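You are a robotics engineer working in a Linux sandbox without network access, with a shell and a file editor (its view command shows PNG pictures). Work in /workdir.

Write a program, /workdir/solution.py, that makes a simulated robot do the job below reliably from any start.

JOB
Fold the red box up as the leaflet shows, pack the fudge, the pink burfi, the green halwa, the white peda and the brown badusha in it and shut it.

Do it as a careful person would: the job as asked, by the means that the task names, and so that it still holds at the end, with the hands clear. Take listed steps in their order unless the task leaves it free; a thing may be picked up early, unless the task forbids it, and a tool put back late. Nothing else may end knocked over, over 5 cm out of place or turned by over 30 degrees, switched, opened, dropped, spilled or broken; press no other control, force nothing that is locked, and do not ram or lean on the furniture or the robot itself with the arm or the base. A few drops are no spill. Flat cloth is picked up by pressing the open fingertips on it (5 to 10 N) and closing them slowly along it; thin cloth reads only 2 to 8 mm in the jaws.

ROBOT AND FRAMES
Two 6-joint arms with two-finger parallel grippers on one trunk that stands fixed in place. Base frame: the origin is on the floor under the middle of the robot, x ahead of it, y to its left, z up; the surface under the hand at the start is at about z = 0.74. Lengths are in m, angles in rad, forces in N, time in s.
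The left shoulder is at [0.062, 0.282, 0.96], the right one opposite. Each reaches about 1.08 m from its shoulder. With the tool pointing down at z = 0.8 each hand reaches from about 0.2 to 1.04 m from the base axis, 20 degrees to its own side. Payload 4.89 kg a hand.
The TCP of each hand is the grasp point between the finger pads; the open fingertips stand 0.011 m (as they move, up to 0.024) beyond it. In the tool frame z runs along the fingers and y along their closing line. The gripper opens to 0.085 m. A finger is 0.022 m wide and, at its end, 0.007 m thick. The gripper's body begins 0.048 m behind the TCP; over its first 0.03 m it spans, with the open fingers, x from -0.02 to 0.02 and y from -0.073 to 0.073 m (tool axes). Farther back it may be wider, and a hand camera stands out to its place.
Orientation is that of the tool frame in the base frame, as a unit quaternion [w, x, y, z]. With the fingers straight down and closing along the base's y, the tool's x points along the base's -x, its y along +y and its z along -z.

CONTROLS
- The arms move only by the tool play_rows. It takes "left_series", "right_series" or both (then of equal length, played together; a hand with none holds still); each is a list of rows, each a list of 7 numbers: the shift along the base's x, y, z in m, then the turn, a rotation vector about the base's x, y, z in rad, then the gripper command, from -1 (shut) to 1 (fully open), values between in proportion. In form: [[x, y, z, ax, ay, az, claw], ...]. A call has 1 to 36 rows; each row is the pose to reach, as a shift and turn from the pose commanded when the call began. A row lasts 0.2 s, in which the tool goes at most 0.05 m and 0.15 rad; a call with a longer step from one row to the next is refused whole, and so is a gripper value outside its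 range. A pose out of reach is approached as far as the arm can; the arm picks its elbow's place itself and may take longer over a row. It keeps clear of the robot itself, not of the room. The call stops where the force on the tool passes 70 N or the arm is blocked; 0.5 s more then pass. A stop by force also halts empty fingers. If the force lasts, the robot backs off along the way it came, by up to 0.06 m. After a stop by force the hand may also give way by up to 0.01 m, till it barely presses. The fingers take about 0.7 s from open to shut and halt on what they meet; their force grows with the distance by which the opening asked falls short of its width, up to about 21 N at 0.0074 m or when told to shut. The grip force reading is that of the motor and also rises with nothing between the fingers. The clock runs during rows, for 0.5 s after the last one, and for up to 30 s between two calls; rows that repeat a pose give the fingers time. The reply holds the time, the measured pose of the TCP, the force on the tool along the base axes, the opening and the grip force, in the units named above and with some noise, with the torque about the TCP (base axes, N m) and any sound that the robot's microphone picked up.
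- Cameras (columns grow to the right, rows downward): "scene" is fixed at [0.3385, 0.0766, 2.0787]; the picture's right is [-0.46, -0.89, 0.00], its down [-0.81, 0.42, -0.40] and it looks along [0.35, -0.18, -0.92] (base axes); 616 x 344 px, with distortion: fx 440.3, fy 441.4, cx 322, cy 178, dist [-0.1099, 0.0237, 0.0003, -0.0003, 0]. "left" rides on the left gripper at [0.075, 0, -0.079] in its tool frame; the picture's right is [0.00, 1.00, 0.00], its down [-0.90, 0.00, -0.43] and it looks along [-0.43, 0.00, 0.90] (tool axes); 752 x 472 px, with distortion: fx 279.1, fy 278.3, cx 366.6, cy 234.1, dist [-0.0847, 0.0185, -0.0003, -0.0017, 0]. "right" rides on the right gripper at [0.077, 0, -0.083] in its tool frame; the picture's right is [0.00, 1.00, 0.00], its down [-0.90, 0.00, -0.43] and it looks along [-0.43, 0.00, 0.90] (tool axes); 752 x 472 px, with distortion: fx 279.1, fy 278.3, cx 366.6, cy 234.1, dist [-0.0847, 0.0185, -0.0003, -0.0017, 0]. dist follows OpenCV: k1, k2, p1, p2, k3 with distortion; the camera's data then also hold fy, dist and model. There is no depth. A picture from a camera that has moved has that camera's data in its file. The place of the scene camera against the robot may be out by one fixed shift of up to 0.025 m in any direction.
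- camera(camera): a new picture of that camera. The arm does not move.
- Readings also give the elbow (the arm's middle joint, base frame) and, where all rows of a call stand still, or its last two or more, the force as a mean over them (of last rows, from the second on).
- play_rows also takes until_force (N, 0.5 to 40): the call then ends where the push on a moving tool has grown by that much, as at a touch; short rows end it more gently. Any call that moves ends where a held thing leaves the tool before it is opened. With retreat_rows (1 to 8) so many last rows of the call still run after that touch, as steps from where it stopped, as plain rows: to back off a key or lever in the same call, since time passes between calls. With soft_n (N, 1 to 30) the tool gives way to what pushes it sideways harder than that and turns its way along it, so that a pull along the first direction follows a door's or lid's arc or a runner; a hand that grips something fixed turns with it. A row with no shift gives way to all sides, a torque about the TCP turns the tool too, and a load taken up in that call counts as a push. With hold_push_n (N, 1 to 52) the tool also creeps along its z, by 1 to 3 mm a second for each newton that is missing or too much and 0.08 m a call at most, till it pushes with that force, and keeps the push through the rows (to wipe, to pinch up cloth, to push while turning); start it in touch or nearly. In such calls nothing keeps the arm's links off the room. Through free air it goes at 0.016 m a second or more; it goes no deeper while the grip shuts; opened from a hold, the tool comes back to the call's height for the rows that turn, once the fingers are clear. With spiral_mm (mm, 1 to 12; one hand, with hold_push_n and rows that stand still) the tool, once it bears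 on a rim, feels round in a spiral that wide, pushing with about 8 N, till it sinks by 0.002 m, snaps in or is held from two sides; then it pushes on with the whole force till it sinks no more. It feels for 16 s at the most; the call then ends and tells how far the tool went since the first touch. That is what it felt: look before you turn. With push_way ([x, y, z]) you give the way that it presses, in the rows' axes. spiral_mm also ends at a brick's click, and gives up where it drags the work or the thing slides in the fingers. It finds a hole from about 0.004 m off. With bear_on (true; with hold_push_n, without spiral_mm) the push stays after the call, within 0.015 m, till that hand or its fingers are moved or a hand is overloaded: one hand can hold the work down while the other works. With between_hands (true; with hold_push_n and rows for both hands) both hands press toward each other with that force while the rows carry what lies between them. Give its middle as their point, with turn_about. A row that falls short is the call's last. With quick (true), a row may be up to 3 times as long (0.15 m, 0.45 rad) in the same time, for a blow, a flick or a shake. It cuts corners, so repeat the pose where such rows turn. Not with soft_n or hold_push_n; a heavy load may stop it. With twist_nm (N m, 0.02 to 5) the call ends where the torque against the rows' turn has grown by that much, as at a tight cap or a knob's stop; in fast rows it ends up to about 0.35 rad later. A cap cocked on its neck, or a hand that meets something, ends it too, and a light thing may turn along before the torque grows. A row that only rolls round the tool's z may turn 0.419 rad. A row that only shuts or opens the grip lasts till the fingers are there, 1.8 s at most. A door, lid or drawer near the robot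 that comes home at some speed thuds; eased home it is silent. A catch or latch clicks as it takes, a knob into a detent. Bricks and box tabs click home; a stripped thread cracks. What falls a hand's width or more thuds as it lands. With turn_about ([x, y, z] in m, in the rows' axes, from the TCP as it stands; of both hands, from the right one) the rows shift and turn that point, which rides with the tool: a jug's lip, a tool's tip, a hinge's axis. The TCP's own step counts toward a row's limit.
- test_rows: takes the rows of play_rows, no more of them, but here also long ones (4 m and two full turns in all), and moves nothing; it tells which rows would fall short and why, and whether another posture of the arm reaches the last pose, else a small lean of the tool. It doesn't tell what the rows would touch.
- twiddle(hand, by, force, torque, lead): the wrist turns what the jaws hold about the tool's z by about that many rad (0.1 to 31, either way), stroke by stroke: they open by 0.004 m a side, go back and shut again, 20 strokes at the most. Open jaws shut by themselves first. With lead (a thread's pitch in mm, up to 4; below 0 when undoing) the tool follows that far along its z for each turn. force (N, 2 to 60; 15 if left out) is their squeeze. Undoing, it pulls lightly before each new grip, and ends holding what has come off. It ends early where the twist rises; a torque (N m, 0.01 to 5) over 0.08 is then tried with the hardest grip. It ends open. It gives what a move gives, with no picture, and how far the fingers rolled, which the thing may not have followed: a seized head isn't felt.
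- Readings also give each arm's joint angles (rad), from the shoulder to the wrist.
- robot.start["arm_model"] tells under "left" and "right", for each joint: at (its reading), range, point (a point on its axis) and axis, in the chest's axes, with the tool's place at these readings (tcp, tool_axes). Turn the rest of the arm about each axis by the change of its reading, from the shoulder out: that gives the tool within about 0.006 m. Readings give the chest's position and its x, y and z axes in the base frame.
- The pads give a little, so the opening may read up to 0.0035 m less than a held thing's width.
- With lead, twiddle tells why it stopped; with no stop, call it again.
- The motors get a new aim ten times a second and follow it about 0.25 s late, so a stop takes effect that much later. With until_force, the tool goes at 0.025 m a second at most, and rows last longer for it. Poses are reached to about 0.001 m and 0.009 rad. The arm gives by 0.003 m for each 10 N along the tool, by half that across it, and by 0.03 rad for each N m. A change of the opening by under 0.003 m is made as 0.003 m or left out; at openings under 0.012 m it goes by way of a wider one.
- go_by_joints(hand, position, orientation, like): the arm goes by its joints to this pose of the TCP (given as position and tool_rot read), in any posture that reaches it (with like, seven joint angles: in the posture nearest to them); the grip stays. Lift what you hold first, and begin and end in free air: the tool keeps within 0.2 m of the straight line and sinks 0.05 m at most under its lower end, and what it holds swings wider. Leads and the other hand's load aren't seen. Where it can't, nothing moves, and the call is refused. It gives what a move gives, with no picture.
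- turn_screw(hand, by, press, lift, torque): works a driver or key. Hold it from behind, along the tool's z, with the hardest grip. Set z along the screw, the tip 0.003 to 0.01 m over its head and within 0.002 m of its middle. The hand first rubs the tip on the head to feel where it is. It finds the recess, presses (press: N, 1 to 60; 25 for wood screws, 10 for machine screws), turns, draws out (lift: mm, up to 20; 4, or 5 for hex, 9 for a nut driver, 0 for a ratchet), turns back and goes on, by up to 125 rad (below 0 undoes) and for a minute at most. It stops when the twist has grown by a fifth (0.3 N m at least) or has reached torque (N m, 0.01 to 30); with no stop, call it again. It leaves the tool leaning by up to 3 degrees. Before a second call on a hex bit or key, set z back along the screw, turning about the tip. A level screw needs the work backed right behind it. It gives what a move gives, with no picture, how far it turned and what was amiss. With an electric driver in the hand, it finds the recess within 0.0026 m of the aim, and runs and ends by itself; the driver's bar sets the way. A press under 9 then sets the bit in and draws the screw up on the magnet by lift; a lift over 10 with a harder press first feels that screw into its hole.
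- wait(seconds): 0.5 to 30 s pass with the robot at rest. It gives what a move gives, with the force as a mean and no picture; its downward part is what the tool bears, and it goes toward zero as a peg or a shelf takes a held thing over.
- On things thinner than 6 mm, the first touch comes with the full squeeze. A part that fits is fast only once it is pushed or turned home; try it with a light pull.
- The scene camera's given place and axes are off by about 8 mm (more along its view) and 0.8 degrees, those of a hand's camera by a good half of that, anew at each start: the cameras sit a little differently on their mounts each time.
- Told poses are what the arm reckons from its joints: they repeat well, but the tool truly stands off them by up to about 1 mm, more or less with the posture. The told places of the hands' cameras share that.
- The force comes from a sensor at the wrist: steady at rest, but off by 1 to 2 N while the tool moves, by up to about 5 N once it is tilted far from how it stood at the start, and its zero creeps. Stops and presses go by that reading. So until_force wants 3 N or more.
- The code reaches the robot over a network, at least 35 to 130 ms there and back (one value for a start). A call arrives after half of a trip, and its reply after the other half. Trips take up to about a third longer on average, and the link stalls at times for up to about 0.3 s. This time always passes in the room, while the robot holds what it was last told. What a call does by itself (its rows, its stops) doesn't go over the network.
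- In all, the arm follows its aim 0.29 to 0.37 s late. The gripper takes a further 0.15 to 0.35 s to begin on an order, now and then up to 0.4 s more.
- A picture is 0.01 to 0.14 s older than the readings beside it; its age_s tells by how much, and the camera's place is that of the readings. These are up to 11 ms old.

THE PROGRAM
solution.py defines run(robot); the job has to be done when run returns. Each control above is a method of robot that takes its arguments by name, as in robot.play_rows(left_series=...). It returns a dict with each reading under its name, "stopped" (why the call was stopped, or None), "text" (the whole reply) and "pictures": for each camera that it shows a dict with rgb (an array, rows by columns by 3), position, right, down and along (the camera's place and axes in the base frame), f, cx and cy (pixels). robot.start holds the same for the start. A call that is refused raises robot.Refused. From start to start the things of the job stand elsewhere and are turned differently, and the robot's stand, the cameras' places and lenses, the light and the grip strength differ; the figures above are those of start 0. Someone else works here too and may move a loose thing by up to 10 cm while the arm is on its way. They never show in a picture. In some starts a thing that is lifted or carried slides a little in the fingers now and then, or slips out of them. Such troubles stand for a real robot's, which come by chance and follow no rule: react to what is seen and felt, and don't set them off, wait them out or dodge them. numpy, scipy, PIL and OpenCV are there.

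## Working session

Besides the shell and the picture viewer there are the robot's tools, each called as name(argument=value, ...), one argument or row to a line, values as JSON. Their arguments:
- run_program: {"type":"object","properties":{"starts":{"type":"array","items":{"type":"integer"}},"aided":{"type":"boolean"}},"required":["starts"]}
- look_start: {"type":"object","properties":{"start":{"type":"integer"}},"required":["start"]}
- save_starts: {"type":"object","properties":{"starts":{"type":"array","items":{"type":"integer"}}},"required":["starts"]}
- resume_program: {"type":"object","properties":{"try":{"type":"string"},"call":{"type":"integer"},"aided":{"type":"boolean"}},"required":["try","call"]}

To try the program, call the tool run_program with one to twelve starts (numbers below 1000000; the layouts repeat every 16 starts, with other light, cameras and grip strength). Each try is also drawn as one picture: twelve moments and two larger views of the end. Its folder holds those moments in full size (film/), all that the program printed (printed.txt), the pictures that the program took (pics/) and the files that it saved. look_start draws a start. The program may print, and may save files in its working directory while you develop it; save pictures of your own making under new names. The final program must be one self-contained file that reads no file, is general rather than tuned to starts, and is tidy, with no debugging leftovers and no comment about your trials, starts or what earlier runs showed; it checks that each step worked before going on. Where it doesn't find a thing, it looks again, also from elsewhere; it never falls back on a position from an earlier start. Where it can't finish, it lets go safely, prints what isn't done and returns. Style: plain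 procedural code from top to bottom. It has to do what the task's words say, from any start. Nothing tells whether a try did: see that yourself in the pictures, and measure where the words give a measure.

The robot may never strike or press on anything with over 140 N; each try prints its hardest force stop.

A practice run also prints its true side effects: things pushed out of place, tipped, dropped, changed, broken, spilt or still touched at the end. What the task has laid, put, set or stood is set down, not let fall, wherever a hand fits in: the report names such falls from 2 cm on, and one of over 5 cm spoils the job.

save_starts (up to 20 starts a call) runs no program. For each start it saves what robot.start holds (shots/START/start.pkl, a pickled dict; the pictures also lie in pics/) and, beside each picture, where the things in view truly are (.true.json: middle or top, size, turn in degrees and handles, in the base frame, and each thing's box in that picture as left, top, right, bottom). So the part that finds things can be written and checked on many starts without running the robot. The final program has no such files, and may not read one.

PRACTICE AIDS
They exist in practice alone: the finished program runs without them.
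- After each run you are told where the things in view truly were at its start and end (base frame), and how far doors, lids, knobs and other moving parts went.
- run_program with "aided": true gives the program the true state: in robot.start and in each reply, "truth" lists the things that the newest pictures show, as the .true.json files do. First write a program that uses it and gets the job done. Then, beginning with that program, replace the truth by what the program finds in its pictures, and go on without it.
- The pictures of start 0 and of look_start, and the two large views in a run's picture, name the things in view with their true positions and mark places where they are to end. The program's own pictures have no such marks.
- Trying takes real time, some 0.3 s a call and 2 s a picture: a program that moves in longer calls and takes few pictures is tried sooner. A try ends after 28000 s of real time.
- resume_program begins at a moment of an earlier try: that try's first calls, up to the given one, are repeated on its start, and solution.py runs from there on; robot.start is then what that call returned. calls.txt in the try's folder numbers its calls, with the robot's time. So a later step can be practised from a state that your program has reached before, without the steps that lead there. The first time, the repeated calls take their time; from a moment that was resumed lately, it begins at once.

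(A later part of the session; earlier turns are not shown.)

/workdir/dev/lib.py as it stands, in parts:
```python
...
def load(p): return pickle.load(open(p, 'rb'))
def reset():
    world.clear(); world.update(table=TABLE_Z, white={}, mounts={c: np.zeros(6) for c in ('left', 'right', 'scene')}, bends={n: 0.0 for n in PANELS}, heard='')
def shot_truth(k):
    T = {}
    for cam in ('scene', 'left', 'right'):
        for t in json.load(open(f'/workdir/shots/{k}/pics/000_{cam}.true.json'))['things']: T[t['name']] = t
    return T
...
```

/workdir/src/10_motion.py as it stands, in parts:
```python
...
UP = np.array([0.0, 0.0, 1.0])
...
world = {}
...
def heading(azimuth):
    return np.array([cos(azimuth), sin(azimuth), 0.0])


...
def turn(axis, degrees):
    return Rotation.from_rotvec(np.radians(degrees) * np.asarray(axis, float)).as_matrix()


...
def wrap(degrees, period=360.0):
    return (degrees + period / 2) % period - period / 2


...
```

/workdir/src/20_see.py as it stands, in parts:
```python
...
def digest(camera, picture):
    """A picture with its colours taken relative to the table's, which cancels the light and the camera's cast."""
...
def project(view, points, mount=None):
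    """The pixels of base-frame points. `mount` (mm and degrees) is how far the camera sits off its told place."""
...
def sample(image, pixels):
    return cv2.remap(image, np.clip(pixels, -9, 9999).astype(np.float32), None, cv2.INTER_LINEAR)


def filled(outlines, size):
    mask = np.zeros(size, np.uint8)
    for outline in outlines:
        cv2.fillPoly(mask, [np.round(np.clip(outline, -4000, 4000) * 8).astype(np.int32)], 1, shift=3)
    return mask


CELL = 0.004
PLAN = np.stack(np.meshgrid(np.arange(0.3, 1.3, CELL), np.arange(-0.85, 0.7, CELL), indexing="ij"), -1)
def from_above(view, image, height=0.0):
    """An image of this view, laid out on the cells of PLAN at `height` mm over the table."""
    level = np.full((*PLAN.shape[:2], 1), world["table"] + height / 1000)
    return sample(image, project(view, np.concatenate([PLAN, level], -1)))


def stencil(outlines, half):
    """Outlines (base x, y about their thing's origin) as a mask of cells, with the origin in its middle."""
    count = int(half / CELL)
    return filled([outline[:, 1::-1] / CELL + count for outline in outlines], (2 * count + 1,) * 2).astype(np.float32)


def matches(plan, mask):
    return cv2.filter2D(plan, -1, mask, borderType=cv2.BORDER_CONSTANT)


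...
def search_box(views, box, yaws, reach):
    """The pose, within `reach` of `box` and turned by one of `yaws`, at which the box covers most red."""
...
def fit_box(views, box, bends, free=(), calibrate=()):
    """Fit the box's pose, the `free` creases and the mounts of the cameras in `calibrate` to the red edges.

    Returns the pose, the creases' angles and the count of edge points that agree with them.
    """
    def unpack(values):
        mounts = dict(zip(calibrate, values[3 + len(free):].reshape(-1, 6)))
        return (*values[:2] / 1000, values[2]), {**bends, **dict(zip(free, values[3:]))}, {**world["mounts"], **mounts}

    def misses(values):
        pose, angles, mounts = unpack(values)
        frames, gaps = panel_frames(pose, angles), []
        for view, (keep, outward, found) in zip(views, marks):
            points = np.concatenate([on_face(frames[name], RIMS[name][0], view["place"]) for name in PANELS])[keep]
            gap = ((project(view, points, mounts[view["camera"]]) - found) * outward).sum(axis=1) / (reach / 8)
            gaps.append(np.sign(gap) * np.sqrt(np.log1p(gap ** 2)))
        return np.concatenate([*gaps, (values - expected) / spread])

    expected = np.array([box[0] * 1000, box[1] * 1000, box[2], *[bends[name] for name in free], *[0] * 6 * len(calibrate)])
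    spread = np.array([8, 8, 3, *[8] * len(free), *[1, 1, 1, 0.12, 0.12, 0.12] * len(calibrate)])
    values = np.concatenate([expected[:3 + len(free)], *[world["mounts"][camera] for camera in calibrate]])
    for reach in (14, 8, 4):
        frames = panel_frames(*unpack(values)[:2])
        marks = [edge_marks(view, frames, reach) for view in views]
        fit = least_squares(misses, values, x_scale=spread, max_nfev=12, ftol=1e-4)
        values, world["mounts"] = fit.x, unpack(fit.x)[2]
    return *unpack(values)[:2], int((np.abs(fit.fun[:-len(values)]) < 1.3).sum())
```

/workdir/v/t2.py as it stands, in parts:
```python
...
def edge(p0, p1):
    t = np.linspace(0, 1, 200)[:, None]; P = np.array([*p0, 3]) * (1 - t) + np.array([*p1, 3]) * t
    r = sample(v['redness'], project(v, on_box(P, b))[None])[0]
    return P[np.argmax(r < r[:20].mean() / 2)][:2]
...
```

View /workdir/v/a.png

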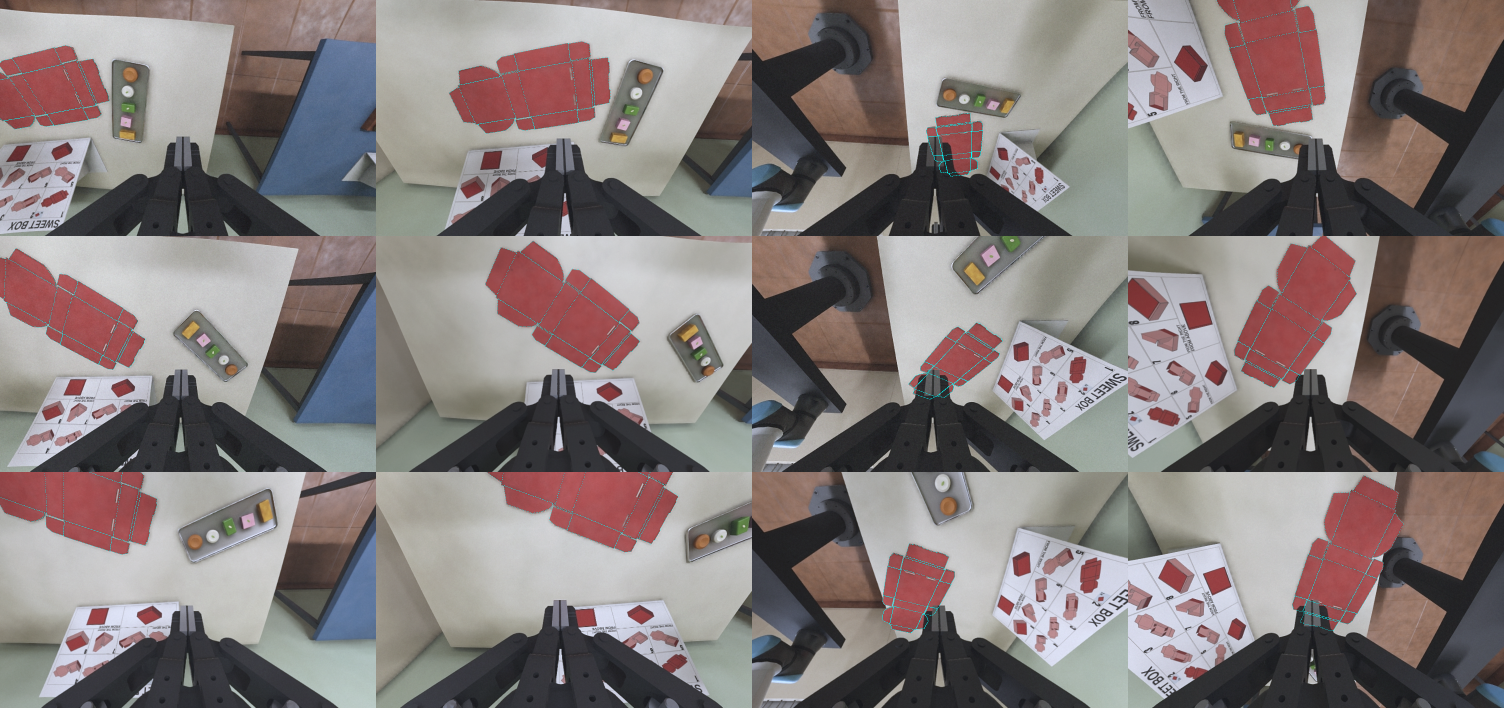

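```bash
cd /workdir && sed -i 's/\*\[1, 1, 1, 0.12, 0.12, 0.12\]/*[2, 2, 2, 0.2, 0.2, 0.2]/' src/20_see.py && cat > src/22_sweets.py <<'E'


# ---------------------------------------------------------------- the sweets and the table

SWEETS = {  # name: length, breadth and height in mm, and the logs of red and of blue over green
    "fudge": (56, 30, 22, 0.22, -0.62),
    "pink burfi": (36, 36, 20, 0.2, 0.13),
    "green halwa": (46, 30, 21, -0.28, -0.61),
    "white peda": (39, 39, 18, 0.0, 0.0),
    "brown badusha": (46, 46, 21, 0.39, -0.46),
}
ROUND = ("white peda", "brown badusha")
TRAY_TOP = 4.0


def sweet_colour(view, name):
    """1 where a pixel has this sweet's colour, -1 where it has another, 0 where it is as dark as the fingers."""
    gaps = {other: np.hypot((view["warm"] - warm) / 0.14, (view["blue"] - blue) / (0.1 + 0.4 * abs(blue)))
            for other, (*_, warm, blue) in SWEETS.items()}
    like = (gaps[name] < 1.15) & (gaps[name] <= np.minimum.reduce(list(gaps.values())))
    like = like * np.clip((view["bright"] - 0.62) / 0.25 if name == "white peda" else view["bright"] * 8 - 1, 0, 1)
    return np.where(view["tint"].max(axis=2) > 0.3, 2 * like - 1, 0).astype(np.float32)


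def sweet_outline(name, yaw, margin=0.0):
    """The sweet's outline about its middle, in m along the base axes."""
    half = np.array([*SWEETS[name][:2], 0]) / 2 + margin
    unit = [heading(angle) for angle in range(0, 360, 20)] if name in ROUND else [[1, 1, 0], [-1, 1, 0], [-1, -1, 0], [1, -1, 0]]
    return (unit * half) @ turn(UP, yaw).T / 1000


def find_sweet(views, name, near, reach):
    """The sweet's pose (x, y, yaw) within `reach` of `near`, or None if no such thing shows there."""
    colours = [sweet_colour(view, name) for view in views]
    height = SWEETS[name][2]
    plans = [from_above(view, colour, TRAY_TOP + 0.7 * height) for view, colour in zip(views, colours)]
    plan = sum(plans) / np.maximum(sum(np.abs(plan) for plan in plans), 1)
    allowed = (np.hypot(*np.moveaxis(PLAN - near[:2], -1, 0)) < reach) & (off_edge(PLAN) > 0.01)
    best = (-np.inf,)
    for yaw in [0] if name in ROUND else range(0, 180, 15):
        core, body, halo = (stencil([sweet_outline(name, yaw, margin)], 0.06) for margin in (-4, 4, 14))
        score = matches(plan, core / core.sum() - (halo - body) / (halo - body).sum())
        cell = np.unravel_index(np.argmax(np.where(allowed, score, -np.inf)), score.shape)
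        best = max(best, (score[cell], *PLAN[cell], yaw))
    if best[0] < 0.7:
        return None

    def covered(pose):
        foot = sweet_outline(name, pose[2], -0.5) + [pose[0], pose[1], world["table"] + TRAY_TOP / 1000]
        total = 0.0
        for view, colour in zip(views, colours):
            pixels = np.clip(project(view, np.vstack([foot, foot + UP * (height - 1) / 1000])), -900, 1900)
            corner = np.floor(pixels.min(axis=0))
            mask = filled([cv2.convexHull(np.float32(pixels - corner) * 3 + 1)], np.int32(np.ptp(pixels, axis=0)[::-1] + 2) * 3)
            mask = cv2.resize(np.float32(mask), None, fx=1 / 3, fy=1 / 3, interpolation=cv2.INTER_AREA)
            total += (mask * sample(colour, np.stack(np.indices(mask.shape)[::-1], -1) + corner)).sum()
        return total

    pose = np.array(best[1:], float)
    steps = np.diag([0.001, 0.001, 2.0])[:2 if name in ROUND else 3]
    for size in (4, 2, 2, 1, 1, 0.5, 0.5):
        for step in steps * size:
            pose = max((pose, pose + step, pose - step), key=covered)
    return tuple(pose)


def off_edge(places):
    """How far places (base x, y) lie behind the table's near edge."""
    x, angle = world["edge"]
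    return (np.asarray(places)[..., :2] - [x, 0]) @ heading(angle)[:2]


def find_edge(views):
    """The table's near edge: its x at y = 0, and the azimuth that leads from it straight across the table."""
    steps = 0
    for view in views:
        table, other = (from_above(view, np.float32(view["box"] == kind)) for kind in (-1, 0))
        steps = steps + np.roll(table, -2, axis=0) * np.roll(other, 2, axis=0)
    cells = PLAN[0, :, 1]
    columns = np.flatnonzero((cells > -0.6) & (cells < 0.3))
    lines = [(x, angle) for x in np.arange(0.42, 0.78, CELL) for angle in np.arange(-15, 15.1, 0.5)]
    return max(lines, key=lambda line: steps[
        np.round((line[0] - cells[columns] * np.tan(np.radians(line[1])) - PLAN[0, 0, 0]) / CELL).astype(int).clip(0), columns].sum())
E
cat > v/t4.py <<'E'
exec(open('/workdir/dev/lib.py').read())
ims=[]
for k in range(16):
    reset(); s = load(f'/workdir/shots/{k}/start.pkl'); T = shot_truth(k); t0 = time.time()
    views = [digest(c, s['pictures'][c]) for c in ('left', 'right', 'scene')]
    if k in (0,1,6,8,10,13):
        D=[load(f) for f in sorted(glob.glob(f'/workdir/runs/041_start{k}/c*.pkl'))]; views += [digest(c, D[i]['pic']) for i,c in enumerate(('left','right','scene','left','right'))]
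    b = search_box(views[:3], (0.75, -0.15, 0), np.arange(0, 360, 6), 0.6)
    b, _, n = fit_box(views, b, world['bends'], calibrate=('left', 'right', 'scene'))
    t0=time.time(); world['edge']=find_edge(views); out=[]
    h=find_sweet(views,'green halwa',np.array([.85,.15]),.6)
    for n in SWEETS:
        p=find_sweet(views,n,np.array(h),.16); t=T[n]
        out.append(None if p is None else [round((p[0]-t['centre'][0])*1000),round((p[1]-t['centre'][1])*1000)]+([] if n in ROUND else [round(wrap(p[2]-t['yaw'],90 if 'burfi' in n else 180))]))
    print(k, np.round(world['edge'],3).tolist(), out, '%.1f'%(time.time()-t0), np.array(b)*[1000,1000,1], T.get('steel sweet tray',{}).get('centre'), T.get('steel sweet tray',{}).get('yaw'), T.get('leaflet',{}).get('centre'), T.get('leaflet',{}).get('yaw'))
E
python3 v/t4.py
```

```text
0 [0.596, -1.0] [[-1, 1, 0], [-1, 2, 3], [2, 1, 1], [-1, 0], [1, -1]] 1.8 [ 728.87 -285.59 -113.23] None None None None
1 [0.624, -4.0] [[2, 0, -1], [2, 1, 1], [1, 0, -2], [0, 1], [1, 2]] 1.7 [ 838.49 -294.95  -80.6 ] None None None None
2 [0.556, -5.5] [[-3, 5, -3], [-1, 7, -4], [-1, 6, 6], [0, 5], [-1, 6]] 0.8 [ 682.02 -327.4   -94.63] None None None None
3 [0.612, -0.5] [[2, 2, 0], [1, 1, 2], [2, 2, -3], [2, 3], [3, 0]] 0.8 [ 791.95 -126.62  -70.1 ] None None None None
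4 [0.588, -4.0] [[0, 0, 0], [-1, 1, -2], [1, -3, -13], [1, 1], [3, -1]] 0.8 [ 738.06 -166.03 -107.88] None None None None
5 [0.58, -1.5] [[3, 2, -8], [3, 2, 9], [3, 3, -4], [1, 4], [0, 1]] 0.8 [ 711.03 -147.93 -103.67] None None None None
6 [0.572, -3.0] [[-1, 1, 0], [0, 1, 12], [0, 2, 1], [1, 2], [1, 3]] 1.7 [ 841.27 -170.13 -123.64] None None None None
7 [0.66, 2.5] [[-2, 3, -4], [-1, 3, -1], [1, 3, 3], [1, 1], [0, 3]] 0.8 [780.54 -26.54 -99.79] None None None None
8 [0.496, 0.5] [[0, 0, 0], [-1, 1, 4], [0, 0, -1], [0, 0], [1, 0]] 1.8 [ 655.95 -122.39 -109.37] [0.73, 0.294, 0.745] -155.0 None None
9 [0.516, -5.5] [[3, 2, 1], [4, 3, 5], [4, 2, -7], [13, -2], [0, 5]] 0.8 [ 674.45 -299.34 -122.54] [0.875, 0.14, 0.745] -126.0 None None
10 [0.592, 4.0] [[2, 2, 0], [2, 2, 1], [1, 2, 2], [0, 2], [0, 3]] 1.7 [ 822.   -219.92  -72.32] None None None None
11 [0.496, 1.5] [[-1, 2, -2], [-1, 2, -2], [0, 2, -1], [-1, 3], [-1, 1]] 0.8 [702.11 -78.96 -57.06] None None None None
12 [0.652, 0.5] [[0, 4, 2], [0, 5, 2], [-1, 3, 0], [0, 3], [0, 2]] 0.8 [ 822.09 -151.51  -69.56] None None None None
13 [0.576, -5.0] [[1, 2, 1], [0, 1, -2], [1, 1, 0], [-1, 1], [0, 2]] 1.8 [ 687.13 -303.28 -112.51] [0.811, 0.077, 0.745] 123.0 None None
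14 [0.612, -1.5] [[2, 4, 3], [2, 4, -1], [4, 3, -4], [4, 4], [3, 2]] 0.8 [ 867.66 -212.62  -82.39] [0.772, 0.158, 0.745] -11.0 None None
15 [0.588, 5.0] [[0, 1, -4], [2, -1, 3], [2, 0, 1], [3, 3], [3, 2]] 0.8 [741.83 -95.06 -70.32] None None None None
```

```bash
cd /workdir && for r in 027 029 031 038; do echo "== $r"; sed -n '/^def run(robot)/,$p' runs/${r}_start3/solution.py; done; sed -n 1,44p runs/027_start3/log.txt | cut -c1-150
```

```text
== 027
def run(robot):
    begin(robot); true_box()
    for pose in raise_front(): move('left', pose, step=8, loaded=True)
    route = roll_front()
    go('left', shifted('left', [-25, 0, 0]), route[0])
    let_up('right'); see('right'); true_box()
    hold_sides_upright()
    see('left')
    for k, pose in enumerate(route[1:]):
        move('left', pose, step=8, loaded=True)
        if k in (9, 15): see('left')
    move('left', (*world['left'][:2], 0.0), loaded=True)
    see('left')
    angles()
== 029
def run(robot):
    begin(robot); see('left'); true_box()
    world['left'] = (*world['left'][:2], 0.0)
    move('left', (*world['left'][:2], 15.0), loaded=True)
    move('left', shifted('left', [-2, -8, -14]), step=4, loaded=True)
    move('left', (*world['left'][:2], 0.0), loaded=True)
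    see('left')
    let_up('right', 50); see('right')
    axes = attitude(0, 30, 20)
    travel('right', tips_at([-79, 45, 68], axes))
    see('right', 'scene')
    feel('right', -UP, 14)
    bear_down('right', 25)
    see('right')
    move('left', (*world['left'][:2], 14.0), loaded=True)
    see('right')
    move('left', (*world['left'][:2], 0.0), loaded=True)
    see('right')
    move('left', (*world['left'][:2], 40.0), loaded=True)
    let_up('right', 50); see('right')
    angles()
== 031
def run(robot):
    begin(robot); see('left'); true_box()
    travel('right', tips_at([260, -60, 110], attitude(0)))
    press_down('left', (165, 0), attitude(-90, 20, 220))
    for side in (-1, 1):
        raise_edge('right', (235, 72 * side), 90 * side, 42, attitude(0, 10, 0))
        see('right')
        axes = attitude(-90, 12, 0)
        over_fold('right', (240, 72 * side), 90 * side, 42, axes, 165 if side < 0 else 178)
        see('right')
    angles()
== 038
def run(robot):
    begin(robot); see('right'); true_box()
    world['left'] = (*measured('left'), 0.0)
    bear_down('left', 45)
    go('right', tips_at([355, 0, 40], attitude(0)))
    over_fold('right', (285, 0), 0, 42.5, attitude(0), 100)
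    see('right')
    let_up('left', 70); see('left'); true_box()
    travel('left', tips_at([-78.5, 0, 14], rolling_axes(0), 30))
    move('left', (*world['left'][:2], 0.0), loaded=True)
    see('left'); true_box()
    for side in (-1, 1): crimp_ear(side)
    move('left', (*world['left'][:2], 30.0), loaded=True)
    let_up('left', 60); see('left'); true_box()
    go('left', tips_at([-200, -50, 150], rolling_axes(0), 30))
    raise_back_wall()
    see('right', 'scene'); true_box()
    sweep_lid()
    see('right', 'scene')
    tuck_flap()
    robot.wait(seconds=10)
    see('scene')
    angles()
1 t212  l(-187.6 0.2 9.3) F(-2.9 0.1 2.3) box=(0 0 1 y0 t0) IW=27 LBE=79 WT=2 RBE=81 LS=68 FW=1 RS=70 RFE=79 
2 t214  l(-167.7 -0.1 30.8) F(-3.6 0.9 1.7) IW=42 WT=7 FW=9 
3 t215  l(-158.9 0.3 46.9) F(-3.0 1.2 1.3) WT=8 FW=20 LFE=80 
4 t216  l(-145.4 0.2 60.7) F(-3.6 0.2 1.0) IW=44 WT=9 FW=30 
5 t218  l(-129.4 -0.0 72.3) F(-3.5 -0.0 1.8) FW=42 
6 t219  l(-111.3 0.4 80.8) F(-3.7 0.9 2.8) IW=42 WT=8 FW=56 
7 t220  l(-96.2 -0.1 84.3) F(-3.1 1.0 3.3) FW=67 RFE=80 
8 t222  l(-80.2 -0.3 85.1) F(-2.6 1.0 3.0) IW=41 FW=79 RFE=85 LFE=85 
9 t223  l(-69.9 0.1 83.6) F(-2.8 1.0 3.1) FW=86 RFE=89 LFE=90 
10 t224  l(-60.1 0.1 81.2) F(-3.4 0.7 3.4) IW=39 WT=7 FW=94 RFE=102 LFE=102 
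11 t226  l(-79.8 -0.6 84.9) F(-1.2 -0.3 3.1) IW=34 WT=5 FW=84 RFE=87 LFE=87 
12 t227  l(-111.2 0.2 80.3) F(-0.9 -0.1 2.1) IW=29 WT=3 FW=65 RFE=79 LFE=80 
13 t229  l(-145.3 0.4 60.2) F(-0.9 -0.1 3.1) IW=26 WT=1 FW=46 
14 t231  l(-165.9 -0.1 56.4) F(-1.7 -0.0 2.8) w34.8 g0.1 
15 t233 let_up r(47.1 10.0 29.0) F(0.5 -0.6 -1.1) box=(-1 -4 2 y0 t0) FW=45 
16 t0 see CAM right 
17 t235 travel<hold_sides_upright r(83.9 -0.4 70.3) F(0.3 -0.8 0.4) w85.1 g0.0 box=(0 0 2 y0 t0) 
18 t240 feel<hold_sides_upright r(84.2 -0.4 46.4) F(0.7 -0.9 4.1) w87.6 g0.0 box=(0 0 1 y0 t0) FW=42 RFE=80 RS=84 STOP 22 (right hand): touch
19 t242 bear_down<hold_sides_upright r(84.4 -0.1 37.7) F(0.9 -5.1 11.9) w88.0 g0.0 box=(0 1 1 y0 t0) RFE=88 RS=92 LS=92 
20 t244 bear_down<hold_sides_upright r(84.1 0.1 37.2) F(0.8 -2.4 17.3) w88.0 g0.1 
21 t0 see CAM left 
22 t245  l(-148.9 3.9 66.6) F(-2.2 0.2 2.0) w44.9 g0.0 box=(0 1 2 y0 t0) FW=55 RFE=89 LFE=89 
23 t247  l(-127.8 3.9 71.0) F(-2.4 -0.0 2.9) w47.5 g0.0 IW=29 WT=3 FW=68 
24 t248  l(-110.4 4.0 71.9) F(-2.9 -0.2 2.8) w47.5 g0.1 IW=31 WT=4 FW=79 
25 t249  l(-93.8 4.1 70.1) F(-3.8 0.9 3.3) w47.5 g0.1 WT=5 IW=32 FW=90 RFE=90 LFE=90 
26 t250  l(-83.1 4.7 66.8) F(-4.6 0.5 4.6) w48.4 g0.1 box=(0 1 1 y0 t0) WT=10 IW=43 
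27 t252  l(-74.1 4.6 63.7) F(-4.8 1.9 6.0) w49.3 g0.1 WT=13 IW=52 
28 t253  l(-70.6 4.9 58.8) F(-3.8 1.3 7.2) w49.5 g0.3 WT=18 IW=59 
29 t254  l(-68.6 4.8 54.7) F(-4.1 1.9 7.2) w49.5 g0.6 WT=21 IW=65 
30 t255  l(-67.2 4.4 51.9) F(-4.1 1.4 7.0) w46.4 g0.4 WT=22 IW=73 
31 t257  l(-66.9 4.1 48.3) F(-3.1 -0.6 7.3) w42.0 g1.2 WT=23 IW=83 
32 t0 see CAM left 
33 t259  l(-66.1 4.6 44.9) F(-1.8 0.6 5.3) w37.6 g0.9 WT=21 IW=90 
34 t260  l(-67.2 4.5 42.7) F(-2.0 1.0 5.8) w34.3 g2.2 WT=20 IW=98 
35 t262  l(-68.4 4.4 39.5) F(-1.6 1.8 5.6) w30.4 g2.2 IW=110 
36 t264  l(-71.0 4.2 36.8) F(-1.2 0.0 5.0) w25.5 g1.5 IW=121 FW=89 
37 t265  l(-72.0 4.0 33.9) F(-2.0 1.5 5.8) w22.9 g2.4 WT=18 IW=130 
38 t267  l(-72.9 3.7 31.6) F(1.8 0.7 5.5) w19.1 g1.9 IW=137 FW=90 
39 t0 see CAM left 
40 t269  l(-73.7 3.8 30.5) F(3.5 0.8 9.0) w17.6 g5.8 WT=24 IW=135 
41 t270  l(-75.1 3.9 28.9) F(5.1 0.9 9.7) w14.7 g12.7 WT=34 IW=132 FW=91 
42 t272  l(-76.6 3.7 27.1) F(3.0 0.6 6.9) w11.7 g28.4 WT=45 IW=128 
43 t0 see CAM left WT=46 
```

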